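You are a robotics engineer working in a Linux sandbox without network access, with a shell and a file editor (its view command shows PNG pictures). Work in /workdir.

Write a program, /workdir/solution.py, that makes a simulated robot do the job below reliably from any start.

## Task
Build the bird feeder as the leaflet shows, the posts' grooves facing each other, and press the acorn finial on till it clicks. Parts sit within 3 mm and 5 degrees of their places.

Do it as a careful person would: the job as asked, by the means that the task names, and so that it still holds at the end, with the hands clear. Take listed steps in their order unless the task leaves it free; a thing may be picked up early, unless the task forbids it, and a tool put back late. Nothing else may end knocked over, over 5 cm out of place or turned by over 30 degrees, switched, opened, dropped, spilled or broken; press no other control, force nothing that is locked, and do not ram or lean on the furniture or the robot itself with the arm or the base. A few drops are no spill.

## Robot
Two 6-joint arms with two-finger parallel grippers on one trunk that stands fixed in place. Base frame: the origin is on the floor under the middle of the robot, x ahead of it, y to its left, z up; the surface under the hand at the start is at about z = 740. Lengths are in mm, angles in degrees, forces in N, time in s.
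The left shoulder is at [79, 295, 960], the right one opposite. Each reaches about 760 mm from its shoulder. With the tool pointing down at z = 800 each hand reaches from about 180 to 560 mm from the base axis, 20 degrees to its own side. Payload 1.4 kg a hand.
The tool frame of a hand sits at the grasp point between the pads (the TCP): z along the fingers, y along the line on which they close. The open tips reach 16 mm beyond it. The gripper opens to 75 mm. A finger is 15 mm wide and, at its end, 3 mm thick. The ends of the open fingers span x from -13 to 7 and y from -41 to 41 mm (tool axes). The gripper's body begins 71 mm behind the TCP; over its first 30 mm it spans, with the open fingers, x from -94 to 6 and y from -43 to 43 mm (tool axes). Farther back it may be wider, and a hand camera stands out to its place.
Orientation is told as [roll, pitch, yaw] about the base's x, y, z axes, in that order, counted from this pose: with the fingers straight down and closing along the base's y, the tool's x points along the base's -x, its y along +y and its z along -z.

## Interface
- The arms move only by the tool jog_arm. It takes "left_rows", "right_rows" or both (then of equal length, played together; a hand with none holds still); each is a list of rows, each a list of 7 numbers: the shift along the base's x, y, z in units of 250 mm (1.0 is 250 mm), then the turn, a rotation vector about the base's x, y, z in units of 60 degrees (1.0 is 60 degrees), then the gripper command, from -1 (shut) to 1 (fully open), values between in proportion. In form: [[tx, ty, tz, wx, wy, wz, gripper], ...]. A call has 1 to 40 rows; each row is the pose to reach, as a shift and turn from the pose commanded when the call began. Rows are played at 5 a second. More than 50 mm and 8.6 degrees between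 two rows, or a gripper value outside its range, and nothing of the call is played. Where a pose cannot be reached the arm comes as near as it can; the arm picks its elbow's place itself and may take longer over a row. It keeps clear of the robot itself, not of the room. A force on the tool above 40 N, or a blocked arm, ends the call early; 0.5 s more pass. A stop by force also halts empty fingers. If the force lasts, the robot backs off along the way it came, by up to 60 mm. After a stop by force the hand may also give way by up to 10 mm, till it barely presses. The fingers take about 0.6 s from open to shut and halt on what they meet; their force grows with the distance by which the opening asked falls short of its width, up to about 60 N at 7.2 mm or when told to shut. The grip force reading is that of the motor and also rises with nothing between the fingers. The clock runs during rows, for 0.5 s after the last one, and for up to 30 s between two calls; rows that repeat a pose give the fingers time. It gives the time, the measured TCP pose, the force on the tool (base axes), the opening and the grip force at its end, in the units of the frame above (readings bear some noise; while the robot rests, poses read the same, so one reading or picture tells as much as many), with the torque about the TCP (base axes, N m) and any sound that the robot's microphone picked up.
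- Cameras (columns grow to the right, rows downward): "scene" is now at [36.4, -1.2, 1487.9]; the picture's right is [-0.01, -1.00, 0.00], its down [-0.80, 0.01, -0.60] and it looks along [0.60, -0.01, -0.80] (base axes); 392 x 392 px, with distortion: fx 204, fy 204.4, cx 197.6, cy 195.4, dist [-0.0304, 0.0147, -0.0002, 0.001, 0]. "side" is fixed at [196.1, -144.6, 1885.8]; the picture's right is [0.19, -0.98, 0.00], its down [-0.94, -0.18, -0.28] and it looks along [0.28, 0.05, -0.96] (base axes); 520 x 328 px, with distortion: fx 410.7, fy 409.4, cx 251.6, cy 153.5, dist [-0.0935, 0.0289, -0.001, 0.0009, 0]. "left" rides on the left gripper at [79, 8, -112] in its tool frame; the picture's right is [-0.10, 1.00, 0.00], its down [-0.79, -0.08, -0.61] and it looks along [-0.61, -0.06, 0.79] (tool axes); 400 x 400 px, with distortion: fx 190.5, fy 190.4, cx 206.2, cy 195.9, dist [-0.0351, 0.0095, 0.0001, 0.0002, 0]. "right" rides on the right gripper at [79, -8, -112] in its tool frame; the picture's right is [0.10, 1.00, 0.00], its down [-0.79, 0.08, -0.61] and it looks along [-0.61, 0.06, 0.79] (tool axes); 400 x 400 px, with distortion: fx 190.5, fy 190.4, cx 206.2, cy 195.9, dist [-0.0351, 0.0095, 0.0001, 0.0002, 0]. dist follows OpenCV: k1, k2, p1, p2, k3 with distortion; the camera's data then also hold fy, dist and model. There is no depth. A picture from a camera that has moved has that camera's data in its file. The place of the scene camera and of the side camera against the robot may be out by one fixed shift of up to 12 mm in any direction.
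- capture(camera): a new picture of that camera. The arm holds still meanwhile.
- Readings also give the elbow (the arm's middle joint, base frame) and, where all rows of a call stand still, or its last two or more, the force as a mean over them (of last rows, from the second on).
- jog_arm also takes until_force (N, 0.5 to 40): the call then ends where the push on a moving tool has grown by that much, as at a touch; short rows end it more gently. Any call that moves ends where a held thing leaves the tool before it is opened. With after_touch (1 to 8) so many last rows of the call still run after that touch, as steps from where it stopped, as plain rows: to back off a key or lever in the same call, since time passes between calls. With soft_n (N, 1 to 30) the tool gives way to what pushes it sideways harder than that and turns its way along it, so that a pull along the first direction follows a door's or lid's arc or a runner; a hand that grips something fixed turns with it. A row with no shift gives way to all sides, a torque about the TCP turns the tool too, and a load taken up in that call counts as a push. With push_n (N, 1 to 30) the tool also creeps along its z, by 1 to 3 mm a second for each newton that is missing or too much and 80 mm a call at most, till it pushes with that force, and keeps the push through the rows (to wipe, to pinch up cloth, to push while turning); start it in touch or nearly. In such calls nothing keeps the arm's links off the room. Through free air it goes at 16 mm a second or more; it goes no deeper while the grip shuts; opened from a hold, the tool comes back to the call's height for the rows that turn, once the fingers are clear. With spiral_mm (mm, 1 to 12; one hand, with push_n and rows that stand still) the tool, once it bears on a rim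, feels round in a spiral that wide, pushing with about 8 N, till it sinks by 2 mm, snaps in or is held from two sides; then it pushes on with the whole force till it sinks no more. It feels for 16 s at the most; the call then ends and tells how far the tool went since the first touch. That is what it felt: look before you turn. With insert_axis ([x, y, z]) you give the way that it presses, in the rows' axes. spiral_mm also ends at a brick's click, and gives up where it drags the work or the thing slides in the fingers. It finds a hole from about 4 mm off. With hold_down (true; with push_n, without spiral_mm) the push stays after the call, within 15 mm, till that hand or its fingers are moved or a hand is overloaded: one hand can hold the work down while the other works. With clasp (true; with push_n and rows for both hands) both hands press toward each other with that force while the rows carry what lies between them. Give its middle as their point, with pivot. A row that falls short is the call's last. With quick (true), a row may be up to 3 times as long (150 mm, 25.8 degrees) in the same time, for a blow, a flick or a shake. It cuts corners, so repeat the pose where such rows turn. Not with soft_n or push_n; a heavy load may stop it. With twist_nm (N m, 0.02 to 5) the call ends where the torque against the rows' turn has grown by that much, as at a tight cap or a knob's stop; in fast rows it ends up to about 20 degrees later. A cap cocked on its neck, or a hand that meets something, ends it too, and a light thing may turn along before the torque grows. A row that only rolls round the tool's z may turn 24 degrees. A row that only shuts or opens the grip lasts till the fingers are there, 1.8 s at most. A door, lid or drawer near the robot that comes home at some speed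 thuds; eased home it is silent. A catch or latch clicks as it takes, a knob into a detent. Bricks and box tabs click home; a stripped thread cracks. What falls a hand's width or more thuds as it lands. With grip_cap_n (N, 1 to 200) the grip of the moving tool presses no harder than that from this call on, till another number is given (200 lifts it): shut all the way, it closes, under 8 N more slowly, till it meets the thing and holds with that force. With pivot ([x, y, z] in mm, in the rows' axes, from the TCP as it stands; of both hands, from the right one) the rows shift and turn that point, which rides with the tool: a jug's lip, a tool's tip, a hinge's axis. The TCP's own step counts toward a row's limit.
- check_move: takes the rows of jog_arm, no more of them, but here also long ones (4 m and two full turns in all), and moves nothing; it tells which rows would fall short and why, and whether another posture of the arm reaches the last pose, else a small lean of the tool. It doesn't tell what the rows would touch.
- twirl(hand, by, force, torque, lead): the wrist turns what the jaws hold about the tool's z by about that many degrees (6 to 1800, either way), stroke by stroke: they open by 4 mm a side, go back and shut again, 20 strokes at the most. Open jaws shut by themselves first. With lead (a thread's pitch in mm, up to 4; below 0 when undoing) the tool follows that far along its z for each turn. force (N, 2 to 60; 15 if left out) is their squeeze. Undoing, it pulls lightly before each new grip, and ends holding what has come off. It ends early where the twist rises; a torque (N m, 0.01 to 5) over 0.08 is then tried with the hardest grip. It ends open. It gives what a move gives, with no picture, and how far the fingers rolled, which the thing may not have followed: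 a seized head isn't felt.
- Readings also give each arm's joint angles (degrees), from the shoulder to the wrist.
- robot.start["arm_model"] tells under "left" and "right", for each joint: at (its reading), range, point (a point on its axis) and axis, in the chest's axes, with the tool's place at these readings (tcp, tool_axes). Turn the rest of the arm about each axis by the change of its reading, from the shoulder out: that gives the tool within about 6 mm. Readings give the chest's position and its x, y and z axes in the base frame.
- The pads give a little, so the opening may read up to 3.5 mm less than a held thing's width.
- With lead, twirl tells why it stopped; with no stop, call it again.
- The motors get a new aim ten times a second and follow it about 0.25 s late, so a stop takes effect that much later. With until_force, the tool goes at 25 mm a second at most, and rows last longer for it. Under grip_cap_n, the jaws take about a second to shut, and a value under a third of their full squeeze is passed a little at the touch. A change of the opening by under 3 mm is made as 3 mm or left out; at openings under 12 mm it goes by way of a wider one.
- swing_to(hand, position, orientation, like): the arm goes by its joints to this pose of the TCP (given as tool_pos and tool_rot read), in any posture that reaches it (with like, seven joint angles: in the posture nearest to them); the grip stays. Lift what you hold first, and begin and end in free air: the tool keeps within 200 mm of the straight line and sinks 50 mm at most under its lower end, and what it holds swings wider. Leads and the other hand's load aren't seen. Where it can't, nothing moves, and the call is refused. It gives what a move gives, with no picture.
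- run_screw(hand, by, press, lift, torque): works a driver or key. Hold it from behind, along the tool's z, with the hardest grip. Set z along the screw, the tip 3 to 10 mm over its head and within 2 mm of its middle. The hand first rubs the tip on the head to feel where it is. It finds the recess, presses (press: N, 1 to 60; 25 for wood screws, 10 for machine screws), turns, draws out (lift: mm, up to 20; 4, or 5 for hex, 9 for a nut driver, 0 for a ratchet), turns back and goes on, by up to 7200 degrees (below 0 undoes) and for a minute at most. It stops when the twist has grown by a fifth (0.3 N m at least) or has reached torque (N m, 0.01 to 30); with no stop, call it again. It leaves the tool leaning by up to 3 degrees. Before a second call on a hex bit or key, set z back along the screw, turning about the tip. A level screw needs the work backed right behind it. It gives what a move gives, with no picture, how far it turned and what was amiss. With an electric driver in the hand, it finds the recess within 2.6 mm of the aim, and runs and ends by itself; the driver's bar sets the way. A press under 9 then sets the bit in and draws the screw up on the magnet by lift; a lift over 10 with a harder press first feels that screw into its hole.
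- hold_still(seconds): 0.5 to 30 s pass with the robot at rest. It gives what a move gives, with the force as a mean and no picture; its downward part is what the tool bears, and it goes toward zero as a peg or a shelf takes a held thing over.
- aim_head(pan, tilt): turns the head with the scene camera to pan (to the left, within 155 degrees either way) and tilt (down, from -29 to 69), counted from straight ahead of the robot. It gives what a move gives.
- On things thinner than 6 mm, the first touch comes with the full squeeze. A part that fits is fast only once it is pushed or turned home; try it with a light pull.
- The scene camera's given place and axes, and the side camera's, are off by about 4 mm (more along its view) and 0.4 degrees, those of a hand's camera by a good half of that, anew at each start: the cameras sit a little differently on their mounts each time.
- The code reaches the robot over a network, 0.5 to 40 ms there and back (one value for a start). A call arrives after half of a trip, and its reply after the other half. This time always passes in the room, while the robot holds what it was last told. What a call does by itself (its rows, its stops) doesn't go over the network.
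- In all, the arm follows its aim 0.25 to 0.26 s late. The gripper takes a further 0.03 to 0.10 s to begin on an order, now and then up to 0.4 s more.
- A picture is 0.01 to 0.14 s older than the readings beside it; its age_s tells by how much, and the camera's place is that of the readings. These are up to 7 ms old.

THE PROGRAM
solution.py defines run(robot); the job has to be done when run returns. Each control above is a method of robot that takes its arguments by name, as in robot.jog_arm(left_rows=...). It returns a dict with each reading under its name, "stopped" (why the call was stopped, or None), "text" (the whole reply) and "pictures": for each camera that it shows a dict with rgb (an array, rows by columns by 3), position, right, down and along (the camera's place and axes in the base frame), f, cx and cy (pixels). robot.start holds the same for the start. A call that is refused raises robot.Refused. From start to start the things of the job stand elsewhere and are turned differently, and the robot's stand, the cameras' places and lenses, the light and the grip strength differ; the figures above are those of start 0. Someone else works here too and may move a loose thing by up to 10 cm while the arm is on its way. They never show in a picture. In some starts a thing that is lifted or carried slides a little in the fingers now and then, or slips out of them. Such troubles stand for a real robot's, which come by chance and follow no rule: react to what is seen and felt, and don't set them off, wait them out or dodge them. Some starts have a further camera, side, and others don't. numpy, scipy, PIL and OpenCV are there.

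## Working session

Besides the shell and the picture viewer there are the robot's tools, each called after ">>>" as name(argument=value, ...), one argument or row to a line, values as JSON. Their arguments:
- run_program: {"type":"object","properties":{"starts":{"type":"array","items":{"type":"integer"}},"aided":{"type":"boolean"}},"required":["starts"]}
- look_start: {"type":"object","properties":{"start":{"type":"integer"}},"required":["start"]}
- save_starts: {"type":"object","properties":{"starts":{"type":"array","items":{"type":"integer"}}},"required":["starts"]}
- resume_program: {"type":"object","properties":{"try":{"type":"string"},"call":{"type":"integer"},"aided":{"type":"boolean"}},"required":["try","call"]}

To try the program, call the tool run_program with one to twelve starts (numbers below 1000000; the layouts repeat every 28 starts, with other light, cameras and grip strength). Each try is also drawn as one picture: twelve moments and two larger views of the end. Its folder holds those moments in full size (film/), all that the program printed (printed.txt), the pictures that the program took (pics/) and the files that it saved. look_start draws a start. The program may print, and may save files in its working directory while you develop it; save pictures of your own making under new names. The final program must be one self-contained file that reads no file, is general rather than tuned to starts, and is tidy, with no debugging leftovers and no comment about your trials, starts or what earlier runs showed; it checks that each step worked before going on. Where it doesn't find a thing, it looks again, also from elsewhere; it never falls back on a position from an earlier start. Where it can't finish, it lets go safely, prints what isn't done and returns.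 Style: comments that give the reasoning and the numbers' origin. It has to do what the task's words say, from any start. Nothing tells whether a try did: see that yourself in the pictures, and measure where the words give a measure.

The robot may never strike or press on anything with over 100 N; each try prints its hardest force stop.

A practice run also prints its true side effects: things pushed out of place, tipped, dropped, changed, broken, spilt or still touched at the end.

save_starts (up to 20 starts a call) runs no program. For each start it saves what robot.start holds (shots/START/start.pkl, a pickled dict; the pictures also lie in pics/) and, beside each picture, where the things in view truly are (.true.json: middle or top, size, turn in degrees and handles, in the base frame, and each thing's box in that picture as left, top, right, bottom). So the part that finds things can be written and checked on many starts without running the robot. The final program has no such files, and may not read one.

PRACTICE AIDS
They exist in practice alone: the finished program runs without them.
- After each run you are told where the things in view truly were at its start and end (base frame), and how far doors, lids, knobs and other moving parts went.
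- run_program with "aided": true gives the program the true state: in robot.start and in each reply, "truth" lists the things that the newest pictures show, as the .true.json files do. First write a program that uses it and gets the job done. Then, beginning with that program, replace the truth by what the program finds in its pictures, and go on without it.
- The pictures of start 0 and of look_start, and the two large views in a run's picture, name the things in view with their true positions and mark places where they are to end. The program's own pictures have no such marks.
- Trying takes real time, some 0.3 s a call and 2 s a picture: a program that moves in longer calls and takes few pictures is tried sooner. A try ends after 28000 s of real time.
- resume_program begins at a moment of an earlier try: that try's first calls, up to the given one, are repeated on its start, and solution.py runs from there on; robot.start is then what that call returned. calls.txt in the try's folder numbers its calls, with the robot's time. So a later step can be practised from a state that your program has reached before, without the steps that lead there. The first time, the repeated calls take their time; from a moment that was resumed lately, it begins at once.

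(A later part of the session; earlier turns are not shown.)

```bash
cd /workdir && ls && wc -l src/*.py && cat src/90_job.py
```

```text
an1.py
an10.py
an11.py
an12.py
an13.py
an2.py
an3.py
an4.py
an5.py
an6.py
an7.py
an8.py
an9.py
armfit.py
ba.py
ba2.py
ba26.pkl
ba26b.pkl
body_xy.pkl
build.sh
dbg.py
ed.py
explib.py
kin0.py
lay.py
ld.py
lg.sh
lib.py
log.txt
models0.py
p_acorn.py
p_body.py
pics
prog.py
replay.py
runs
sheet.py
shots
show.py
sm.sh
solution.py
src
start0
startcams.pkl
t1.py
t2.py
t3.py
t4.py
t_acorn.py
t_gamma.py
t_plan.py
t_scene.py
t_sheet.py
t_table.py
t_track.py
t_why.py
t_x.py
v
vis.py
   163 src/10_geometry.py
   229 src/20_shapes.py
   349 src/30_picture.py
   150 src/40_estimate.py
   317 src/50_arm.py
   300 src/60_scene.py
   193 src/70_plan.py
   127 src/80_fitting.py
   295 src/85_skills.py
   274 src/90_job.py
  2397 total


# ---------------------------------------------------------------------------
# The job, in the leaflet's order.
# ---------------------------------------------------------------------------

TRIES = 9          # at one step
EASY = 1.5         # Planner.reach of a panel's seat, up to which the hand leans by less than 50 degrees


def misfit(part):
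    """How far a part is from its seat, as a share of the 3 mm and 5 degrees that the task allows."""
    middle = shift(*part.shape.centre)
    off = difference(part.local @ middle, part.seat.local @ middle)
    return max(np.linalg.norm(off[:3]) / 3, np.linalg.norm(off[3:]) / 5)


class Job(Worker):
    def __init__(self, robot):
        super().__init__(robot)
        base = self.scene.base
        self.prepared = None    # where the base stood when all was last found within reach
        # In each socket the post's two grooves face the neighbouring sockets.
        self.sockets = [Seat(base, shift(i * SOCKET, j * SOCKET, FLOOR - TENON) @ turn("z", 180 + 90 * k), TENON)
                        for k, (i, j) in enumerate(CORNERS)]

    def free(self, seats, part=None):
        """The seats that no other part stands in."""
        taken = [thing.pose[:3, 3] for thing in self.scene.things if thing.seat and thing is not part]
        return [seat for seat in seats if all(np.linalg.norm(seat.pose[:3, 3] - at) > 10 for at in taken)]

    def sides(self):
        posts = [min(self.scene.posts, key=lambda post: np.linalg.norm(post.pose[:3, 3] - socket.pose[:3, 3]))
                 for socket in self.sockets]
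        return [Seat(self.scene.base, SIDES[k], POST_BODY, (posts[k], posts[(k + 1) % 4])) for k in range(4)]

    def stops(self, part):
        """Places where the part can be put down to be taken anew."""
        if part.kind == "post":
            return [way for seat in self.free(self.sockets + self.scene.post_holes, part) for way in seat.turns(90)]
        if part.kind in PANELS:
            return [way for seat in self.free(self.sides(), part) for way in seat.turns(180)]
        return self.table_stops(part)

    def table_stops(self, part, *keep_free):
        """Open places on the table, also away from the base at these poses."""
        scene = self.scene
        others, body = scene.obstacles(without=[part]), Cluster([(part.shape, np.eye(4))])
        bases = Cluster([(scene.base.shape, pose) for pose in (scene.base.pose, *keep_free)])
        room = {}
        for spot in itertools.product(range(260, 701, 20), range(-500, 501, 20)):
            point = np.array([(*spot, TABLE + 10.0)])
            # The feeder grows tall, so the hand needs more room beside it than beside other things.
            room[spot] = min(scene.inland(point), others.distance(point, 130.0), bases.distance(point, 150.0) - 20)
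        # Beyond the part's own size, room counts for more than nearness up to a hand's width.
        least, ample = min(part.shape.radius + 12, 95), max(110, part.shape.radius + 10)
        spots = []
        for spot in sorted(room, key=lambda spot: math.hypot(spot[0] - 420, spot[1] / 2) - 2 * min(room[spot], ample)):
            if room[spot] > least and len(spots) < 8 and all(math.dist(spot, at) > 100 for at in spots):
                spots.append(spot)
        step = 30 if part.kind == "acorn" else 15 if part.kind == "roof" else 45 if SYMMETRY[part.kind] else 60
        lying = LYING.get(part.kind, np.eye(4))
        poses = [shift(*spot, TABLE) @ turn("z", yaw) @ lying for spot in spots for yaw in range(0, 360, step)]
        return [Seat(None, pose, 0.0) for pose in poses if others.gap(body, pose, 12.0) >= 12]

    def journey(self, part, goals):
        return Planner(self.scene, part, self.shunned).journey(goals, self.stops(part))

    def next_part(self):
        """The part that is to go on next, and the ways in which it may sit."""
        scene, base = self.scene, self.scene.base
        if not scene.cone.fitted:
            return scene.cone, Seat(base, shift(z=FLOOR), 12.0).turns(20)
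        posts = [post for post in scene.posts if not post.fitted]
        if posts:
            # The far sockets first, while no other post is in the hand's way.
            sockets = sorted(self.free(self.sockets), key=lambda seat: -math.dist(seat.pose[:2, 3], (60, 200)))
            posts.sort(key=lambda post: math.dist(post.middle[:2], (60, 150)))
            choices = [(post, [socket]) for socket in sockets for post in posts]
            return next((choice for choice in choices if self.journey(*choice)[0] < math.inf), choices[0])
        panels = [panel for panel in scene.panels if not panel.fitted]
        if panels:
            sides = self.sides()
            free = self.free(sides)
            panels = [panel for panel in panels if panel.kind == panels[0].kind]
            if len(free) == 3:
                free = [side for k, side in enumerate(sides) if sides[k - 2] not in free]
            costs = {(panel, side): self.journey(panel, side.turns(180))[0] for panel in panels for side in free}
            # The hardest side first, while the others can still serve as stops.
            side = max(free, key=lambda side: min(costs[panel, side] for panel in panels))
            return min(panels, key=lambda panel: costs[panel, side]), side.turns(180)
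        if not scene.frame.fitted:
            return scene.frame, Seat(base, shift(z=FLOOR + POST_BODY), 11.0, scene.posts).turns(90)
        if not scene.roof.fitted:
            return scene.roof, Seat(scene.frame, shift(z=FRAME_THICK - ROOF_PLUG), ROOF_PLUG).turns(90)
        if not scene.cupola.fitted:
            return scene.cupola, Seat(scene.roof, shift(z=ROOF_BLOCK[1]), ROOF_PIN_TOP - ROOF_BLOCK[1]).turns(20)
        high = ROOF_BLOCK[1] + CUPOLA_HIGH
        return scene.acorn, Seat(scene.roof, shift(z=high), ROOF_PIN_TOP - high).turns(15)

    def persist(self, step, *arguments):
        """Do a step; where it fails, put right what is amiss and do it again."""
        scene, missing, failure = self.scene, [], None
        for _ in range(TRIES):
            try:
                missing += [thing for thing in scene.loose if thing.missed > 1 and not thing.fitted and thing not in missing]
                while missing:
                    self.recover(missing[-1])
                    missing.pop().missed = 0
                return step(*arguments)
            except Trouble as trouble:
                print("Trying again, as", trouble)
                failure = trouble
                if isinstance(trouble, Missing) and trouble.thing not in missing:
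                    missing.append(trouble.thing)
        raise failure

    def bring(self, part, goals):
        """Carry a part to one of the goals, by way of stops if need be, and anew if it sits badly there."""
        arrivals = 0
        for _ in range(8):
            if part.seat in goals:
                arrivals += 1
                if not part.seat.depth or part.kind == "acorn" or misfit(part) < 1 or arrivals == 3:
                    return
            cost, legs = self.journey(part, goals)
            if cost < math.inf:
                _, arm, grip, seat = legs[0]
                if arm.load is not part:
                    self.pick(arm, part, grip)
                self.seat(arm, seat)
            elif not self.slide_base(self.base_seats(), lambda: self.journey(part, goals)[0] < math.inf):
                break
        raise Trouble(f"no hand can bring the {part.kind} to its place")

    def strain(self, pose):
        """How hard the hardest side would be to reach with a panel, were the base at this pose."""
        planner = Planner(self.scene, self.scene.panels[0])
        grips = [grip for grip in grips_for("wall", False) if not grip.cost]
        # The hand that is far from the rack gets a panel only by way of a stop.
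        arms = list(zip(self.nearest_arms(self.scene.panel_rack.middle), (0.0, 0.5)))
        return max(min((planner.reach(arm, grip, seat) or (6.0,))[0] + extra for arm, extra in arms for grip in grips)
                   for seat in (Seat(None, pose @ side, POST_BODY) for side in SIDES))

    def base_seats(self, without=()):
        """Places to which the base can be slid, the best first. They cost the effort, less the strain saved."""
        scene, base = self.scene, self.scene.base
        others, body = scene.obstacles(without=[base, *scene.riders(base), *without]), Cluster([(base.shape, np.eye(4))])
        room, strain = others.gap(body, base.pose, 30.0) - 2, self.strain(base.pose)
        weight = 0.3 if all(panel.fitted for panel in scene.panels) else 4.0
        seats = []
        for x, y, yaw in itertools.product((40, 0, -25, -50, -80, -120, -160), (-120, -60, -30, 0, 30, 60, 120),
                                           range(-45, 46, 15)):
            pose, effort = shift(x, y) @ base.pose @ turn("z", yaw), math.hypot(x, y, 2 * yaw) / 70
            way = (blend(base.pose, pose, share) for share in np.linspace(0, 1, int(3.5 * effort) + 2)[1:-1])
            if (effort and scene.inland(carry(pose, base.shape.corners)) > 5 and others.gap(body, pose, 30.0) > room
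                    and all(others.gap(body, step, 14.0) > min(room, 12) for step in way)):
                seats.append(Seat(None, pose, 0.0, cost=weight * (self.strain(pose) - strain) + effort))
        return sorted(seats, key=lambda seat: seat.cost)

    def slide_base(self, seats, wanted=lambda: True):
        """Slide the base to the first of the seats at which wanted() would hold. Tells whether there is one."""
        base = self.scene.base
        planner, here = Planner(self.scene, base, self.shunned), base.local
        for seat in seats:
            _, arm, grip, _ = planner.carry(planner.origin, [seat])
            if arm and planner.room(arm, grip, Seat(None, blend(here, seat.pose, 0.5), 0.0)) < math.inf:
                base.local = seat.pose
                good, base.local = wanted(), here
                if good:
                    self.drag(arm, base, grip, seat)
                    return True
        return False

    def ease_base(self):
        """Draw the base nearer, or turn it, if one of its sides is hard to reach."""
        scene, base = self.scene, self.scene.base
        if self.strain(base.pose) < EASY:
            return
        small = scene.acorn, scene.cupola
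        seats, best = self.base_seats(), self.base_seats(small)[:1]
        if best and best[0].cost + 2.5 < min([0.0] + [seat.cost for seat in seats]):
            there = Cluster([(base.shape, best[0].pose)])
            for part in small:
                if there.distance(part.middle[None], 70.0) < 70:
                    self.set_aside(part, best[0].pose)
            seats = self.base_seats()
        self.slide_base([seat for seat in seats if seat.cost < -0.5])

    def set_aside(self, part, *keep_free):
        """Lay a part in an open place, if a hand can. Tells whether it did."""
        stops = self.table_stops(part, *keep_free)
        if self.journey(part, stops)[0] == math.inf:
            return False
        self.bring(part, stops)
        return True

    def fetch(self, part):
        """Take a part from behind the base now, if the feeder would later bar the way to it."""
        def ease(*to_come):
            planner = Planner(self.scene, part, to_come=[(SHAPES[kind], self.scene.base.pose) for kind in to_come])
            return planner.carry(planner.origin, [planner.origin])[0]

        def movable():
            planner = Planner(self.scene, part)
            return ease() < 8 and planner.carry(planner.origin, self.table_stops(part))[0] < math.inf

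        if ease("feeder") > 6 and not self.set_aside(part):
            self.slide_base(self.base_seats()[:80], lambda: ease("feeder") < 6 or movable())
            if ease("feeder") > 6:
                self.set_aside(part)

    def prepare(self):
        """Bring all that is still needed within reach, before the feeder grows."""
        scene = self.scene
        if not all(panel.fitted for panel in scene.panels):
            self.ease_base()
        if self.prepared is None and not self.examine(scene.acorn, attitudes("acorn")):
            raise Missing(scene.acorn)
        self.prepared = scene.base.middle
        for part in (scene.acorn, scene.cupola, scene.frame):
            if not part.fitted:
                self.fetch(part)
        self.prepared = scene.base.middle

    def fit_next(self):
        part, goals = self.next_part()
        self.scene.clicked = False
        self.persist(self.bring, part, goals)
        part.fitted = True

    def build(self):
        scene = self.scene
        if not scene.base.found:
            self.persist(self.survey)
        while not scene.acorn.fitted:
            if scene.cone.fitted and (self.prepared is None or math.dist(self.prepared, scene.base.middle) > 25):
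                self.persist(self.prepare)
            self.fit_next()
        self.persist(self.press, scene.acorn)

    def undone(self):
        scene = self.scene
        parts = [scene.cone, *scene.posts, *scene.panels, scene.frame, scene.roof, scene.cupola, scene.acorn]
        return [part.kind for part in parts if not part.fitted] + ["the acorn's click"] * (not scene.clicked)

    def put_down(self, arm):
        """Leave what the hand holds in any safe place: where it came from, or on the table."""
        part = arm.load
        # After a slide the fingers may stand out under the part, so that it has to drop a few mm.
        on_table = [[Seat(None, shift(z=up) @ seat.pose, 0.0) for seat in self.table_stops(part)] for up in (0, 6, 12)]
        for seats in (self.stops(part), part.haunts, *on_table):
            with contextlib.suppress(Trouble):
                seat = arm.load and Planner(self.scene, part).carry(None, seats)[3]
                if seat:
                    self.seat(arm, seat)

    def withdraw(self):
        for arm in self.scene.arms:
            if arm.load:
                self.put_down(arm)
            with contextlib.suppress(Trouble):
                self.park(arm)


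def run(robot):
    job = Job(robot)
    try:
        job.build()
        print("The feeder is built, and the acorn has clicked.")
    except Trouble as trouble:
        print(f"Giving up, as {trouble}. Not done:", ", ".join(job.undone()))
    finally:
        job.withdraw()
```

```bash
cd /workdir && cat src/70_plan.py && cat t_plan.py
```

```text
# ---------------------------------------------------------------------------
# Planning: which hand takes a part how, and by way of which places.
# ---------------------------------------------------------------------------

FINGER_ROOM = 18.0   # the open fingers are this much wider than the part
BACK_OFF = 45.0      # along the fingers, before a grip and after it
HOVER = 24.0         # over the mouth of a seat: clear of the posts' pins, with 10 mm to spare


class Grip:
    """The tool's pose in a part's frame. The pads bear on a point that lies depth mm past the TCP."""

    def __init__(self, pose, depth, width, cost, true):
        self.pose, self.point, self.width, self.cost = pose, np.array([0.0, 0.0, depth]), width, cost
        self.opening = min(width + FINGER_ROOM, FULL_OPENING)
        self.true = true    # the part lies so truly between the pads that it can be led into a seat
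        self.low = False    # the fingertips all but touch what the part stands on

    def as_held(self, part):
        grip = copy.copy(self)
        grip.pose = inverse(part.local)
        return grip


def grip_at(point, azimuth, tilt, depth, width, cost=0.0, true=True):
    pose = shift(*point) @ turn("z", azimuth) @ turn("y", -tilt) @ TOOL_DOWN @ shift(z=-depth)
    return Grip(pose, depth, width, cost, true)


def low_grip(aside, floor, azimuth, tilt, width, along=0.0):
    """A grip with the fingertips (4 mm past the point, 7 to the side) 2.5 mm over a floor.

    A leaning finger bears with the corner of its tip only, so that corner is brought to the part's middle.
    """
    cosine, sine = math.cos(tilt * RAD), abs(math.sin(tilt * RAD))
    point = carry(turn("z", azimuth), (along + 5 * sine ** 2, aside, floor + 2.5 + 4 * cosine + 7 * sine))
    grip = grip_at(point, azimuth, tilt, 12, width, abs(along) / 50)
    grip.low = True
    return grip


def lying_acorn_grip(azimuth, tilt):
    """Square across its head the acorn is held truly; askew or end to end, well enough to be laid elsewhere."""
    corners = carry(turn("z", -azimuth) @ LYING_ACORN, SHAPES["acorn"].corners)
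    near, far = corners[:, 1].min(), corners[:, 1].max()
    touched = [corners[np.abs(corners[:, 1] - side) < 0.9, 0].mean() for side in (near, far)]
    x, y, _ = carry(turn("z", azimuth), (np.mean(touched), (near + far) / 2, 0))
    across = azimuth % 180 == 0
    grip = grip_at((x, y, 12), azimuth, tilt, 9.5, far - near, 0.5 * (not across) + (azimuth % 90 > 0), across)
    grip.pose, grip.low = inverse(LYING_ACORN) @ grip.pose, True
    return grip


@functools.lru_cache(maxsize=None)
def grips_for(kind, lying):
    square_on, all_round, tilts = range(0, 360, 90), range(0, 360, 20), range(-20, 76, 5)
    if kind == "post":
        grips = [grip_at((0, 0, z), a, t, depth, 24, cost) for a in square_on for t in tilts
                 for z, depth, cost in ((94, 4, 0.0), (106, 7, 0.8))]
        grips += [grip_at((0, 0, 80), a, t, 7, 24, 1.0) for a in square_on for t in range(50, 111, 10)]
    elif kind in PANELS:
        grips = [grip_at((x * math.cos(a * RAD), 0, PANEL_HIGH - 12), a, t, 5, 4, abs(x) / 40)
                 for a in (0, 180) for t in tilts for x in (0, -18, 18)]
    elif kind == "frame":
        grips = [low_grip(y, 0, a, t, 25) for a in square_on for y in (50.5, -50.5) for t in tilts]
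    elif kind == "base":
        grips = [low_grip(y, FLOOR, a, t, 8, x) for a in square_on for y in (86, -86) for t in tilts for x in (0, -35, -68)]
    elif kind == "roof":
        grips = [grip_at((0, 0, 58), a, t, depth, 38, (depth - 6) / 10)
                 for a in square_on for t in tilts for depth in (6, 9)]
        # By its pin the roof can be fetched from 20 to 70 mm farther off, but it hangs askew there.
        grips += [grip_at((0, 0, 82), a, t, 10, 8, 2.0, False) for a in range(0, 360, 10) for t in (65, 70, 75, 80)]
    elif kind == "acorn":
        grips = [lying_acorn_grip(a, t) for a in range(0, 360, 15) for t in range(-35, 56, 5)] if lying else [
            grip_at((0, 0, 21), a, t, 6, 24) for a in range(0, 360, 15) for t in range(-10, 61, 5)]
    else:
        grips = [low_grip(0, 0, a, t, 2 * SHAPES[kind].corners[:, 0].max()) for a in all_round for t in range(-10, 51, 10)]
    part = Cluster([(SHAPES[kind], np.eye(4))])
    return [grip for grip in grips if part.gap(bare_hand(round(grip.width + 4)), grip.pose, 2.0) > 0.9]


class Seat:
    """A place for a part. It goes in from above by depth mm; guides are the posts whose tops lead it."""

    def __init__(self, parent, local, depth, guides=(), cost=0.0):
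        self.parent, self.local, self.depth, self.guides, self.cost = parent, local, depth, guides, cost

    def turns(self, step):
        return [Seat(self.parent, self.local @ turn("z", yaw), self.depth, self.guides, self.cost)
                for yaw in range(0, 360, step)]

    @property
    def pose(self):
        pose = self.local if self.parent is None else self.parent.pose @ self.local
        if not self.guides:
            return pose
        tops = carry(inverse(pose), [carry(post.pose, (0, 0, TENON + POST_BODY)) for post in self.guides])[:, :2]
        meant = (tops / SOCKET).round() * SOCKET
        angle = (meant[:, 0] * tops[:, 1] - meant[:, 1] * tops[:, 0]).sum() / (meant ** 2).sum() / RAD
        return pose @ shift(*(tops - meant).mean(0)) @ turn("z", angle)


class Planner:
    """Cheapest series of carries that brings a part from its present seat to one of the goals."""

    def __init__(self, scene, part, shunned=(), to_come=()):
        self.scene, self.part, self.shunned = scene, part, shunned
        self.riders = [(rider.shape, inverse(part.pose) @ rider.pose) for rider in scene.riders(part)]
        self.obstacles = scene.obstacles(without=[part, *scene.riders(part)], extra=to_come)
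        self.reaches, self.rooms = {}, {}
        self.held = [(arm, arm.grip.as_held(part)) for arm in scene.arms if arm.load is part]
        self.origin = None if self.held else Seat(None, part.pose, part.seat.depth if part.seat else 0.0)

    def reach(self, arm, grip, seat):
        """Cost of the postures at one end of a carry, with their readings; None if any is out of reach."""
        key = arm, grip, seat
        if key not in self.reaches:
            pose = seat.pose @ grip.pose
            self.reaches[key], reads = None, []
            for way in (pose, shift(z=seat.depth + HOVER) @ pose, pose @ shift(z=-BACK_OFF)):
                reads.append(arm.solve(way, 2.5))
                if reads[-1] is None:
                    return None
            room = min(joint_room(read) for read in reads)
            lean = angle_between(pose[:3, 2], -UP)
            self.reaches[key] = 12 / (room + 3) + (lean / 60) ** 2 + (reads[0][4] / 70) ** 2, reads
        return self.reaches[key]

    def room(self, arm, grip, seat):
        """Cost of the clearance there; inf if the hand would touch something."""
        key = arm, grip, seat
        if key not in self.rooms:
            self.rooms[key] = self.room_among(self.obstacles, arm, grip, seat)
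            if self.riders and self.rooms[key] < math.inf:
                riders = Cluster([(shape, seat.pose @ local) for shape, local in self.riders])
                self.rooms[key] = max(self.rooms[key], self.room_among(riders, arm, grip, seat))
        return self.rooms[key]

    def room_among(self, obstacles, arm, grip, seat):
        hand, body, reach = bare_hand(round(grip.opening)), bare_hand(None), self.reach(arm, grip, seat)
        if not reach or arm.clearance(reach[1][0], hand, obstacles, 2.0) < 1.6:
            return math.inf
        there, above, back = reach[1]
        gap = min(arm.clearance(read, body, obstacles, 20.0) for read in (there, above, back, (there + back) / 2))
        gap = min(gap, arm.clearance(back, hand, obstacles, 8.0) * 2.5)
        return math.inf if gap < 5 else 10 / gap - 0.5

    def carry(self, origin, seats):
        """The best single carry from origin (None: the part is in a hand), as (cost, arm, grip, seat)."""
        choices = []
        lying = bool(origin and origin.pose[2, 2] < 0.7)
        arms = [arm for arm in self.scene.arms if arm.load in (None, self.part)]
        for arm, grip in itertools.product(arms, grips_for(self.part.kind, lying)) if origin else self.held:
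            start = self.reach(arm, grip, origin) if origin else (0.0,)
            for seat in seats if start else ():
                end = (grip.true or not seat.depth) and self.reach(arm, grip, seat)
                if end:
                    cost = start[0] + end[0] + grip.cost + seat.cost + 1.5 * self.shunned.count((arm, grip))
                    choices.append((cost, arm, grip, seat))
        best = math.inf, None, None, None
        for cost, arm, grip, seat in sorted(choices, key=lambda choice: choice[0]):
            if cost > best[0]:
                break
            cost += self.room(arm, grip, origin) if origin else 0.0
            if cost < best[0]:
                cost += self.room(arm, grip, seat)
                if cost < best[0]:
                    best = cost, arm, grip, seat
        return best

    def journey(self, goals, stops=(), penalty=4.0):
        """Cost and list of carries, with up to two stops on the way; each stop costs the penalty."""
        origin = self.origin
        direct = self.carry(origin, goals)
        best = direct[0], [direct]
        if best[0] < penalty + 2:
            return best
        firsts = [leg for leg in (self.carry(origin, [stop]) for stop in stops) if leg[1]]
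        for first in sorted(firsts, key=lambda leg: leg[0]):
            if first[0] + penalty + 1 < best[0]:
                last = self.carry(first[3], goals)
                if first[0] + penalty + last[0] < best[0]:
                    best = first[0] + penalty + last[0], [first, last]
        if best[0] == math.inf:
            lasts = [(stop, leg) for stop, leg in ((stop, self.carry(stop, goals)) for stop in stops) if leg[1]]
            for first, (stop, last) in itertools.product(firsts, lasts):
                if first[0] + last[0] + 2 * penalty < best[0]:
                    middle = self.carry(first[3], [stop])
                    if first[0] + middle[0] + last[0] + 2 * penalty < best[0]:
                        best = first[0] + middle[0] + last[0] + 2 * penalty, [first, middle, last]
        return best
from t_scene import *
def truth_scene(i):
    st=pickle.load(open(f'shots/{i}/start.pkl','rb')); job=Job(Fake(st)); sc=job.scene; v=sc.look(); T=truth(i)
    sc.note_table(v); sc.find(v,sc.leaflet); x0=float(sc.table_top[:,0,0].min())+3; sc.table_top=np.float32([[x0,-640],[x0+700,-640],[x0+700,640],[x0,640]])
    if not sc.leaflet.found: sc.leaflet.put(None,shift(880,0,740),np.zeros(6)); sc.leaflet.found=True
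    for th in sc.loose[1:]:
        tr=[t for t in T if NAMES[t['name']]==th.kind]
        if tr:
            t=tr[0]; c=t['centre']
            th.put(None,shift(c[0],c[1],740)@turn('z',t['yaw'])@(LYING_ACORN if th.kind=='acorn' else np.eye(4)),np.zeros(6))
        else:
            if not sc.find(v,th): print('no rack')
            P=np.array([t['centre'] for t in T if t['name']=='grooved post'])
            if th.kind=='post rack' and len(P)==4: th.local[:2,3]=P.mean(0)[:2]
    for t in sc.things[1:]: t.found=True
    return job
def dry(job,out):
    """replace the skills by their effects"""
    def drag(arm,thing,grip,seat):
        d=difference(seat.pose,thing.pose); out.append('DRAG %s%d %d,%d,%d %.1f>%.1f'%(arm.name[0],angle_between(grip.pose[:3,2],-UP),d[0],d[1],d[5],job.strain(thing.pose),job.strain(seat.pose))); thing.put(None,seat.pose,np.zeros(6))
    def pick(arm,part,grip):
        p=Planner(job.scene,part); job.now=arm,part,grip; job.c=p.room(arm,grip,p.origin); arm.load=part; part.seat=None
    def seat(arm,seat):
        arm,part,grip=job.now; arm.load=None; p=Planner(job.scene,part); c=max(job.c,p.room(arm,grip,seat))
        out.append('%s%s %s%d%s'%('' if seat.depth else '^',part.kind[:3],arm.name[0],angle_between(grip.pose[:3,2],-UP),'!%.0f'%(10/(c+.5)) if c>.7 else ''))
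        part.put(seat.parent,seat.local,np.zeros(6)); part.seat=seat
    job.drag,job.pick,job.seat=drag,pick,seat
    job.examine=lambda *a:True; job.press=job.park=lambda *a:None
    job.persist=lambda step,*a: step(*a)
def one(i):
    job=truth_scene(i%28); t0=time.time(); out=[]; dry(job,out); rng=np.random.default_rng(i)
    for arm in job.scene.arms if i>=28 else ():
        home=arm.pose[:3,3].copy(); arm.chain.absorb(np.r_[rng.normal(0,[1,1,1,2,2,2]),np.zeros(9)]); arm.chain.absorb(np.r_[np.zeros(12),home-arm.pose[:3,3]+rng.normal(0,3,3)])
    if i>=1000:
        sc=job.scene; kind=['acorn','cupola','frame','roof','roof','cone','cone','base'][rng.integers(8)]; th=getattr(sc,kind); pick=job.pick; when=[rng.integers(0,8) if kind=='base' else 0]
        def moved(arm,part,grip):
            if part is th or kind=='base':
                when[0]-=1
                if when[0]==-1:
                    others=sc.obstacles(without=[th,*sc.riders(th)])
                    for _ in range(200):
                        a=rng.uniform(0,6.3); d=rng.uniform(60,100)*np.array([np.cos(a),np.sin(a)]); pose=shift(*d)@th.pose
                        if others.gap(Cluster([(th.shape,np.eye(4))]),pose,20)>12 and sc.inland([th.middle[:2]+d])>th.shape.radius*.8:
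                            th.local=pose; out.append('MOVED %s %s'%(kind,th.middle[:2].round())); raise Trouble('moved')
            pick(arm,part,grip)
        def persist(step,*a):
            try: return step(*a)
            except Trouble as e:
                if str(e)!='moved': raise
                return step(*a)
        job.pick,job.persist=moved,persist
    try: job.build()
    except Trouble as e: out.append('FAILED %s'%e)
    return '%d %.0fs %s'%(i,time.time()-t0,'|'.join(out))
if __name__=='__main__':
    import multiprocessing as mp
    for r in mp.Pool().imap(one,[int(a) for a in sys.argv[1:]] or range(28,84)): print(r,flush=True)
```

```bash
cd /workdir && cat src/80_fitting.py src/85_skills.py
```

```text
# ---------------------------------------------------------------------------
# Leading a held part into its seat.
#
# The joints stick and slip, so a part lands 1 to 3 mm from its aim, and the
# seats leave it 0.5 to 1.5 mm. But the wrist is soft (some 0.15 N per mm),
# so it is safe to aim a few mm through a wall and let that guide the part;
# and the readings tell to 0.5 mm whether it has sunk in. The forces stay
# under 1 N sideways, as about 2 N would slide the base.
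# ---------------------------------------------------------------------------

SUNK = 3.0   # mm under the mouth: more than a part that stands on the rim can seem to be


class Fitting:
    def __init__(self, arm, seat):
        self.arm, self.part, self.seat = arm, arm.load, seat

    def tool(self, height, aside=(0, 0), lean=(0, 0), corner=(0, 0), yaw=0.0):
        """The hand's pose with a corner of the part's foot so high over the mouth, leaning about that corner."""
        leaning = nudge(np.array([0, 0, 0, -lean[1], lean[0], yaw]), (*corner, 0))
        return self.seat.pose @ shift(*aside, self.seat.depth + height) @ leaning @ inverse(self.part.local)

    def height(self, corner=(0, 0)):
        return carry(inverse(self.seat.pose) @ self.part.pose, (*corner, 0))[2] - self.seat.depth

    def stroke(self, legs, corner=(0, 0)):
        """Legs are (pose, force in the seat's axes, rows). Tells whether the corner ended in the seat."""
        axes = self.seat.pose[:3, :3]
        if not self.arm.stroke([(pose, axes @ force, rows) for pose, force, rows in legs],
                               carry(self.part.local, (*corner, 0))):
            raise Trouble(f"the {self.part.kind} met something")
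        return self.height(corner) < -SUNK

    def ease(self, pose):
        """How well the arm can take this pose: the higher the better, under 0 not at all."""
        arm = self.arm
        read = arm.solve(pose)
        if read is None:
            return -1.0
        gap = arm.clearance(read, bare_hand(None), arm.scene.obstacles(arm), 25.0)
        return min(joint_room(read), gap - 4, 15.0)

    def choose(self, poses):
        """A corner whose poses the arm takes with ease; by chance, so that a retry differs."""
        ways = np.array(CORNERS)
        eases = np.array([min(map(self.ease, poses(way))) for way in ways])
        return ways[(eases * self.arm.scene.rng.uniform(0.6, 1, len(ways))).argmax()]

    def touch(self, pose_at, corner):
        """Set a corner down from straight above, till the readings show it at the mouth."""
        self.arm.settle(pose_at(5), carry(self.part.local, (*corner, 0)), (2.0, 2.0, 4.0))
        for depth in (2.0, 3.0, 5.0):
            self.stroke([(pose_at(-depth), NO_FORCE, 3)], corner)
            if self.height(corner) < 0.3:
                break

    def peck(self, aside):
        """Straight down onto a pin, whose chamfer centres the part."""
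        return self.stroke([(self.tool(6, aside), NO_FORCE, 4), (self.tool(-7, aside), NO_FORCE, 5),
                            (self.tool(-7, aside), -0.5 * UP, 1)])

    def corner_first(self, aside, half, lean):
        """Dip one corner of a square plug well inside the hole, slide it into the hole's corner, and stand it up."""
        def pose(way, height, outward, angle=lean):
            return self.tool(height, aside + way * outward, way * angle, way * half)

        way = self.choose(lambda way: [pose(way, 5, -3.5), pose(way, -3.5, 2.5)])
        self.touch(lambda height: pose(way, height, -3.5), way * half)
        push = np.array([*(0.45 * way), -0.5])
        self.stroke([(pose(way, -3, -3.5), -0.5 * UP, 1), (pose(way, -3.5, 2), push, 5),
                     (pose(way, -5, 1.5, 0), push, 6), (pose(way, -8, 1, 0), -0.7 * UP, 3)], way * half)
        return self.height(-way * half) < -SUNK

    def between_posts(self, aside):
        """Lead a panel into both grooves from the side.

        A post leans by up to 6 mm at the lightest touch, so it cannot guide a corner from above. But
        one that an edge holds aside falls upright as soon as that edge is swept past its groove.
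        """
        def pose(way, height, outward, across=0.0, lean=12):
            return self.tool(height, aside + way * (outward, across), (way[0] * lean, 0), way * (PANEL_HALF, 0))

        way = self.choose(lambda way: [pose(way, 6, -6.5), pose(way, -11, 7.5, 0, 0)])
        corner = way * (PANEL_HALF, 0)
        # The panel is 4.3 mm longer at each end than the gap; this lean keeps its other end over the pin.
        self.arm.settle(pose(way, 6, -6.5), carry(self.part.local, (*corner, 0)), (1.7, 2.5, 4.0))
        if not any(self.stroke([(pose(way, -depth, -6.5), NO_FORCE, 4)], corner) for depth in (5, 6, 8)):
            return False
        sweep = [(pose(way, -8, -2, across), NO_FORCE, rows) for across, rows in ((0, 3), (3.5, 3), (-3.5, 6), (0, 3))]
        # Pushing that post aside makes room for the other end.
        if not self.stroke([*sweep, (pose(way, -9, 7.5, 0, 10), NO_FORCE, 4), (pose(way, -11, 7.5, 0, 0), NO_FORCE, 6)], -corner):
            return False
        self.sweep(12, way * (1, 3.5))
        return True

    def sweep(self, depth, aside):
        along, across = aside
        self.stroke([(self.tool(-depth, (along, y)), NO_FORCE, rows)
                     for y, rows in ((0, 4), (across, 3), (-across, 6), (across / 2, 5), (0, 2))])

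    def enter(self, aside):
        """One try at getting the part's foot into the seat, aimed so many mm aside."""
        if self.part.kind == "post":
            return self.corner_first(aside, 7, 7)
        if self.part.kind == "roof":
            return self.corner_first(aside, 37, 2.5)
        return self.between_posts(aside) if self.part.kind in PANELS else self.peck(aside)

    def lower(self):
        """Down to the bottom of the seat with a light push, and a wiggle if it binds. Tells whether it got there."""
        home = self.tool(-self.seat.depth)
        for attempt, way in enumerate(CORNERS):
            rows = int((self.height() + self.seat.depth) / 7) + 2
            self.stroke([(home, NO_FORCE, rows), (home, -1.5 * UP, 2)])
            short = self.height() + self.seat.depth
            # A panel that keeps stopping a little short has slid in the fingers; the look after letting go will tell.
            if short < (5 + attempt if self.part.kind in PANELS else 1.8):
                return True
            if self.part.kind in PANELS:
                # An edge that has missed its groove wedges 9 mm or more over the floor.
                self.stroke([(self.tool(-20), NO_FORCE, 12)])
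                self.sweep(14, np.multiply(way, (1, 5)))
            else:
                self.stroke([(self.tool(-self.seat.depth, way), -3 * UP, 3), (home, -3 * UP, 2)])
        return self.height() + self.seat.depth < 4


# ---------------------------------------------------------------------------
# Skills: find things, pick a part up, seat it, press it, drag the base.
# ---------------------------------------------------------------------------

SLIDE = np.array([4.0, 0.2, 4.0, 0.4, 5.0, 0.4])   # how a part may have slid between the pads, in the tool's axes
BUMP = ON_TABLE * 5                                # how a touch may have moved a thing on the table
MISFIT = np.array([2.0, 2.0, 5.0, 3.0, 3.0, 3.0])  # how a part may sit that has not gone home
MOVED = 140.0                                      # someone may move a thing by 100 mm


class Worker:
    def __init__(self, robot):
        self.robot, self.scene = robot, Scene(robot)
        self.shunned = []   # the (arm, grip) of each pick that failed

    def other(self, arm):
        return self.scene.arms[arm is self.scene.left]

    def park(self, arm):
        """Beside the table, where the arm hides nothing from the head."""
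        read = joint_angles(arm.side, shift(210, 510 * arm.side, 1010) @ turn("z", 55 * arm.side) @ TOOL_DOWN)
        if np.abs(read - arm.read).max() > 6:
            arm.travel(read)

    def rise(self, arm):
        """Straight up, as the way to the side may no longer be free."""
        for up in (110, 70, 40):
            if arm.pose[2, 3] < TABLE + 280 - up and arm.solve(shift(z=up) @ arm.pose) is not None:
                arm.line(shift(z=up) @ arm.pose, 25)
                break

    def nearest_arms(self, point):
        return sorted(self.scene.arms, key=lambda arm: (arm.load is not None, -arm.side * point[1]))

    def view_of(self, arm, point, probes, distance, **options):
        """A picture of a place, taken by this hand; None if it can't get there."""
        scene = self.scene
        self.park(self.other(arm))
        read = scene.vantage(arm, point, distance, probes, **options)
        if read is None:
            return None
        arm.travel(read)
        return scene.look(arm)

    def close_views(self, thing, distance=220, arms=None, margin=35.0):
        """Pictures of a thing, each from another side."""
        directions = []
        for arm in 2 * list(arms or self.nearest_arms(thing.middle)):
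            view = self.view_of(arm, thing.middle, carry(thing.pose, thing.shape.corners), distance, margin=margin,
                                unlike=directions, hidden=[thing, *self.scene.riders(thing)])
            if view:
                directions.append(arm.pose[:3, :3] @ SIGHT_LINE)
                yield view

    def wide_views(self, centre):
        """Pictures to search in: the head's, then the hands' from over a place, and from all over the table."""
        scene = self.scene
        for arm in scene.arms:
            self.park(arm)
        yield scene.look()
        spots = [(x, y, TABLE) for y in (0, -300, 300) for x in (380, 620)]
        for spot in np.array(spots if centre is None else [centre, *spots]):
            for arm in self.nearest_arms(spot):
                view = self.view_of(arm, spot, spot + square(60, 15), 340, margin=70.0)
                if view:
                    yield view

    def survey(self):
        scene = self.scene
        view = next(self.wide_views(None))
        scene.note_table(view)
        for thing in scene.loose:
            scene.find(view, thing)
        # Large things first and from high up: the hands are not yet where they seem to be.
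        for arm, things in ((scene.right, (scene.frame, scene.base)), (scene.left, (scene.panel_rack, scene.base))):
            for thing in things:
                for view in itertools.islice(self.close_views(thing, 330, [arm], 60.0), int(thing.found)):
                    scene.study(view)
        for thing in scene.loose:
            if not thing.found and thing is not scene.leaflet:
                self.relocate(thing)

    def relocate(self, thing):
        """Search for a thing on the table, and make sure of it from close by."""
        scene = self.scene
        centre, ways = thing.middle if thing.found else None, attitudes(thing.kind)
        if thing.found and scene.riders(thing):
            ways = [turn("z", heading(thing.pose) + yaw) for yaw in (0, 10, -10, 20, -20, 30, -30, 40, -40)]
        places = []
        for view in self.wide_views(centre):
            scene.study(view, but=[thing, *scene.riders(thing)])
            if thing.found and scene.find(view, thing, ways, centre, MOVED) or scene.find(view, thing, ways):
                if self.examine(thing, ways) or any(math.dist(thing.middle, place) < 10 for place in places):
                    return
                places.append(thing.middle)
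        raise Trouble(f"the {thing.kind} is not to be found")

    def examine(self, thing, ways):
        """Find a thing anew from close by; the head sees too little of how it is turned."""
        scene = self.scene
        for view in itertools.islice(self.close_views(thing, 140 + thing.shape.radius), 2):
            scene.study(view, but=[thing, *scene.riders(thing)])
            if scene.find(view, thing, ways, thing.middle, 20):
                return True
        return False

    def regard(self, view, thing, slack):
        """Learn from a picture, and tell whether the thing is in its place (None: it does not show)."""
        scene, root = self.scene, thing.root
        if root is not thing and scene.confirm(view, root, BUMP, shift(*root.middle)) is False:
            raise Missing(root)
        scene.study(view, but=[thing, *scene.riders(thing)])
        return scene.confirm(view, thing, slack, shift(*thing.middle))

    def grasp(self, arm, part, grip):
        """Close the fingers on a part, with two looks on the way."""
        scene = self.scene
        self.park(self.other(arm))
        arm.opening = grip.opening
        if np.linalg.norm(part.doubt(arm.tool, shift(*part.middle))[:3]) > 3:
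            for view in itertools.islice(self.close_views(part, arms=[arm]), 1):
                if self.regard(view, part, BUMP) is False:
                    raise Missing(part)

        def hand(back):
            return shift(z=-1.5 * grip.low) @ part.pose @ grip.pose @ shift(z=-back)

        read = arm.solve(hand(BACK_OFF))
        if read is None:
            raise Trouble(f"the {part.kind} is out of reach")
        arm.travel(read)
        for back, within in ((18, 3.0), (0, (2.2, 2.2, 1.6 if grip.low else 2.2))):
            if self.regard(scene.look(arm), part, 0.6 * BUMP) is False:
                raise Missing(part)
            arm.settle(hand(back), grip.point, within)
        arm.set_opening(0)
        # The pads give by about 1.5 mm.
        if abs(arm.gap + 1.5 - grip.width) > min(3.5 if grip.true else 8.0, grip.width / 2):
            self.let_go(arm, grip)
            raise Missing(part)

    def let_go(self, arm, grip):
        arm.load = None
        arm.set_opening(grip.opening)
        arm.line(arm.pose @ shift(z=-BACK_OFF))

    def pick(self, arm, part, grip):
        self.shunned.append((arm, grip))
        self.grasp(arm, part, grip)
        self.shunned.pop()
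        pads, depth = arm.pose @ shift(*grip.point), part.seat.depth if part.seat else 0.0
        part.haunts = [Seat(part.parent, part.local, depth)] if depth else []
        arm.load, arm.grip, part.seat = part, grip, None
        # The pads centre the part and square it up; along them it stays where it was.
        part.hang_on(arm.tool)
        part.loosen((0.4, 2.0, 0.4, 2.0, 0.7, 2.0), pads)
        if grip.true:
            part.pin(arm.tool, arm.pose @ inverse(grip.pose), (FREE, 0.3, FREE, 0.6, FREE, 0.6), pads)
        arm.line(shift(z=depth + HOVER) @ arm.pose, 8)

    def watch(self, arm, seat, view):
        """Learn from a picture of the held part and its seat. Tells whether both were seen."""
        scene, part = self.scene, arm.load
        root = seat.parent and seat.parent.root
        there = not root or scene.confirm(view, root, BUMP, shift(*root.middle))
        if there is False:
            raise Missing(root)
        scene.study(view, but=[part])
        pads = arm.pose @ shift(*arm.grip.point)
        return bool(there and scene.confirm(view, part, SLIDE, pads, (1.0, 2.5)))

    def second_look(self, arm, seat):
        """Let the other hand look at part and seat from the side."""
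        scene, other, part = self.scene, self.other(arm), arm.load
        probes = np.vstack([carry(part.pose, part.shape.corners), carry(seat.pose, part.shape.corners)])
        unlike = [arm.pose[:3, :3] @ SIGHT_LINE] + [part.pose[:3, 0]] * (part.kind in PANELS)
        for _ in range(2):
            read = scene.vantage(other, part.pose[:3, 3], 240, probes, unlike, [part], 45)
            if read is None:
                break
            other.travel(read)
            if self.watch(arm, seat, scene.look(other)):
                break
            unlike.append(other.pose[:3, :3] @ SIGHT_LINE)

    def seat(self, arm, seat):
        scene, part, fitting = self.scene, arm.load, Fitting(arm, seat)
        self.park(self.other(arm))
        read = arm.solve(fitting.tool(HOVER))
        if read is None:
            raise Trouble(f"the {part.kind}'s place is out of reach")
        arm.travel(read)
        part.haunts = [seat] * bool(seat.depth) + part.haunts[-1:]
        seen = self.watch(arm, seat, scene.look(arm))
        for attempt in range(12 if seat.depth else 0):
            if attempt % 3 == 0:
                if attempt:
                    arm.line(fitting.tool(HOVER))
                # The hand that holds it sees a panel only edge on, and the acorn too small to tell how far off it is.
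                if (attempt or not seen or part.kind in (*PANELS, "acorn")
                        or part.doubt(seat.parent, part.pose)[:3].max() > 1.2):
                    self.second_look(arm, seat)
                arm.settle(fitting.tool(14), part.local[:3, 3], 3.5)
                self.watch(arm, seat, scene.look(arm))
            if fitting.enter(scene.rng.normal(0, min(attempt // 2, 3) * 0.4, 2)):
                break
        else:
            if seat.depth:
                arm.line(fitting.tool(HOVER))
                raise Trouble(f"the {part.kind} does not go in")
        if not fitting.lower():
            arm.line(fitting.tool(HOVER), 8)
            raise Trouble(f"the {part.kind} does not go home")
        part.seat = seat
        part.put(seat.parent, seat.local, PLAY[part.kind] if seat.depth else 0.6 * BUMP)
        self.let_go(arm, arm.grip)
        self.verify(arm, part)

    def verify(self, arm, part):
        """See that a part that was let go is still there."""
        scene, other = self.scene, self.other(arm)
        views = (scene.look(eyes) for eyes in ([other] if part.kind in PANELS else [arm]))
        for view in itertools.chain(views, itertools.islice(self.close_views(part, arms=[arm]), 2)):
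            if self.regard(view, part, MISFIT):
                return
        raise Missing(part)

    def sits_in(self, part, seat):
        """Look whether a part is in this seat, or nearly."""
        part.put(seat.parent, seat.local, PLAY[part.kind])
        part.seat = seat
        return any(self.regard(view, part, 2 * MISFIT) for view in itertools.islice(self.close_views(part), 2))

    def recover(self, thing):
        """Find a thing that is not where it should be."""
        for arm in self.scene.arms:
            if arm.load is thing:
                thing.hang_on(None)
                arm.load = None
                arm.set_opening(arm.grip.opening)
            self.rise(arm)
        last = thing.pose
        if not thing.haunts and thing.seat and thing.seat.depth:
            thing.haunts = [thing.seat]
        if any(self.sits_in(thing, seat) for seat in thing.haunts):
            return
        if thing.haunts or thing.seat:
            thing.put(None, last, np.zeros(6))
        if thing.kind in PANELS:
            # A panel that lies flat is wider than the fingers open.
            raise Trouble(f"a {thing.kind} is in none of the slots that it could be in")
        thing.seat, thing.grooves = None, np.zeros(4)
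        self.relocate(thing)

    def press(self, part):
        """Take the standing part anew, as steeply as an arm can, and push it down till it clicks."""
        scene = self.scene
        if scene.clicked:
            return
        planner = Planner(scene, part, self.shunned)
        _, arm, grip, _ = planner.carry(planner.origin, [planner.origin])
        if arm is None:
            raise Trouble(f"no hand can press the {part.kind}")
        self.shunned.append((arm, grip))
        self.grasp(arm, part, grip)
        pose = arm.pose
        # Such catches take 25 N at most, and the joints' friction eats a few more.
        for force in (12, 20, 27, 33):
            arm.stroke([(pose, -force * UP, 6), (pose, -force * UP, 3)], grip.point)
            arm.stroke([(pose, NO_FORCE, 3)], grip.point)
            if scene.clicked:
                break
        self.let_go(arm, grip)
        if not scene.clicked:
            raise Trouble(f"the {part.kind} does not click")
        self.verify(arm, part)

    def drag(self, arm, thing, grip, seat):
        """Slide a thing over the table, against a friction of about half its weight."""
        friction = 0.45 * sum(WEIGHTS[member.kind] for member in (thing, *self.scene.riders(thing)))
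        self.grasp(arm, thing, grip)
        start, held = thing.pose, inverse(thing.pose) @ arm.pose
        way = (seat.pose - start)[:3, 3]
        for _ in range(3):
            pull, rows = friction * way / max(np.linalg.norm(way), 15), int(np.linalg.norm(way) / 6) + 8
            arm.stroke([(seat.pose @ held, pull, rows), (seat.pose @ held, NO_FORCE, 2)], grip.point)
            way = (seat.pose - arm.pose @ inverse(held))[:3, 3] * (1, 1, 0)
            if np.linalg.norm(way) < 10:
                break
        end = arm.pose @ inverse(held)
        thing.put(None, shift(*end[:2, 3], TABLE) @ turn("z", heading(end)), BUMP)
        self.let_go(arm, grip)
        self.verify(arm, thing)
```

```bash
cd /workdir && cat /tmp/e.py; cat build.sh; (time python3 t_plan.py 2066 2150 2185) 2>&1 | cut -c1-600
```

```text
import sys; sys.path.insert(0,'/workdir')
import t_plan
from t_plan import *
i=int(sys.argv[1])
o=Job.next_part
def np_(job):
    r=o(job); sc=job.scene
    if r[0].kind=='pane':
        sides=job.sides(); free=job.free(sides)
        for p in sc.panels:
            if not p.fitted:
                for s in free:
                    P=Planner(sc,p); d=P.carry(P.origin,s.turns(180))
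                    print(p.middle[:2].round(),s.pose[:2,3].round(),'direct %.1f'%d[0],d[1] and d[1].name,'journey %.1f'%job.journey(p,s.turns(180))[0], [(a.name[0],sum(bool(P.reach(a,g,t)) and P.room(a,g,t)<99 for g in grips_for('pane',False))) for t in (P.origin,s) for a in sc.arms])
        print()
    return r
Job.next_part=np_
s=Job.slide_base
def sb(job,seats,wanted=lambda:True):
    print('slide',len(seats),[(difference(x.pose,job.scene.base.pose)[[0,1,5]].round().tolist(),round(x.cost,1)) for x in seats[:6]]); return s(job,seats,wanted)
Job.slide_base=sb
print(one(i))
#!/bin/bash
# build.sh [extra.py ...] : joins src/*.py (and practice extras) into solution.py ; lib.py is the importable copy
cd /workdir; cat src/*.py > lib.py; cat lib.py "$@" > solution.py
2066 9s con r19|DRAG r9 0,-30,-14 3.2>1.9|pos l34|pos r25|pos r50|pos l29|pos r19|pos l29|wal l50|wal r50|wal l50|wal r45|pan r39|FAILED no hand can bring the pane to its place
2150 11s con r19|DRAG r14 0,-30,-14 3.0>1.9|pos l34|pos r19|pos r19|pos r50|pos l34|pos r19|pos l34|wal l54|wal r45|wal l54|wal r45|pan r39|FAILED no hand can bring the pane to its place
2185 23s con l29|pos l19|pos r14|pos l25|pos l19|pos l19|wal l45|wal l25|pan r29|pan l25|fra r9|roo r39|cup r39|MOVED acorn [538. -20.]|FAILED no hand can bring the acorn to its place

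real	0m33.685s
user	0m44.805s
sys	0m0.141s
```

```bash
cd /workdir && python3 /tmp/e.py 2066 2>&1 | cut -c1-400
```

```text
slide 3 [([0.0, -30.0, -15.0], np.float64(-4.5)), ([-25.0, 0.0, 0.0], np.float64(-2.4)), ([40.0, -30.0, -15.0], np.float64(-1.9))]
[407. 222.] [575. -50.] direct 3.3 left journey 3.3 [('l', np.int64(50)), ('r', np.int64(9)), ('l', np.int64(3)), ('r', np.int64(5))]
[407. 222.] [ 543. -144.] direct inf None journey 10.1 [('l', np.int64(50)), ('r', np.int64(9)), ('l', 0), ('r', np.int64(17))]
[404. 162.] [575. -50.] direct 2.8 right journey 2.8 [('l', np.int64(53)), ('r', np.int64(28)), ('l', np.int64(3)), ('r', np.int64(5))]
[404. 162.] [ 543. -144.] direct 2.3 right journey 2.3 [('l', np.int64(53)), ('r', np.int64(28)), ('l', 0), ('r', np.int64(17))]

[407. 222.] [ 543. -144.] direct inf None journey inf [('l', np.int64(50)), ('r', np.int64(9)), ('l', 0), ('r', np.int64(17))]

slide 0 []
2066 12s con r19|DRAG r9 0,-30,-14 3.2>1.9|pos l34|pos r25|pos r50|pos l29|pos r19|pos l29|wal l50|wal r50|wal l50|wal r45|pan r39|FAILED no hand can bring the pane to its place
```

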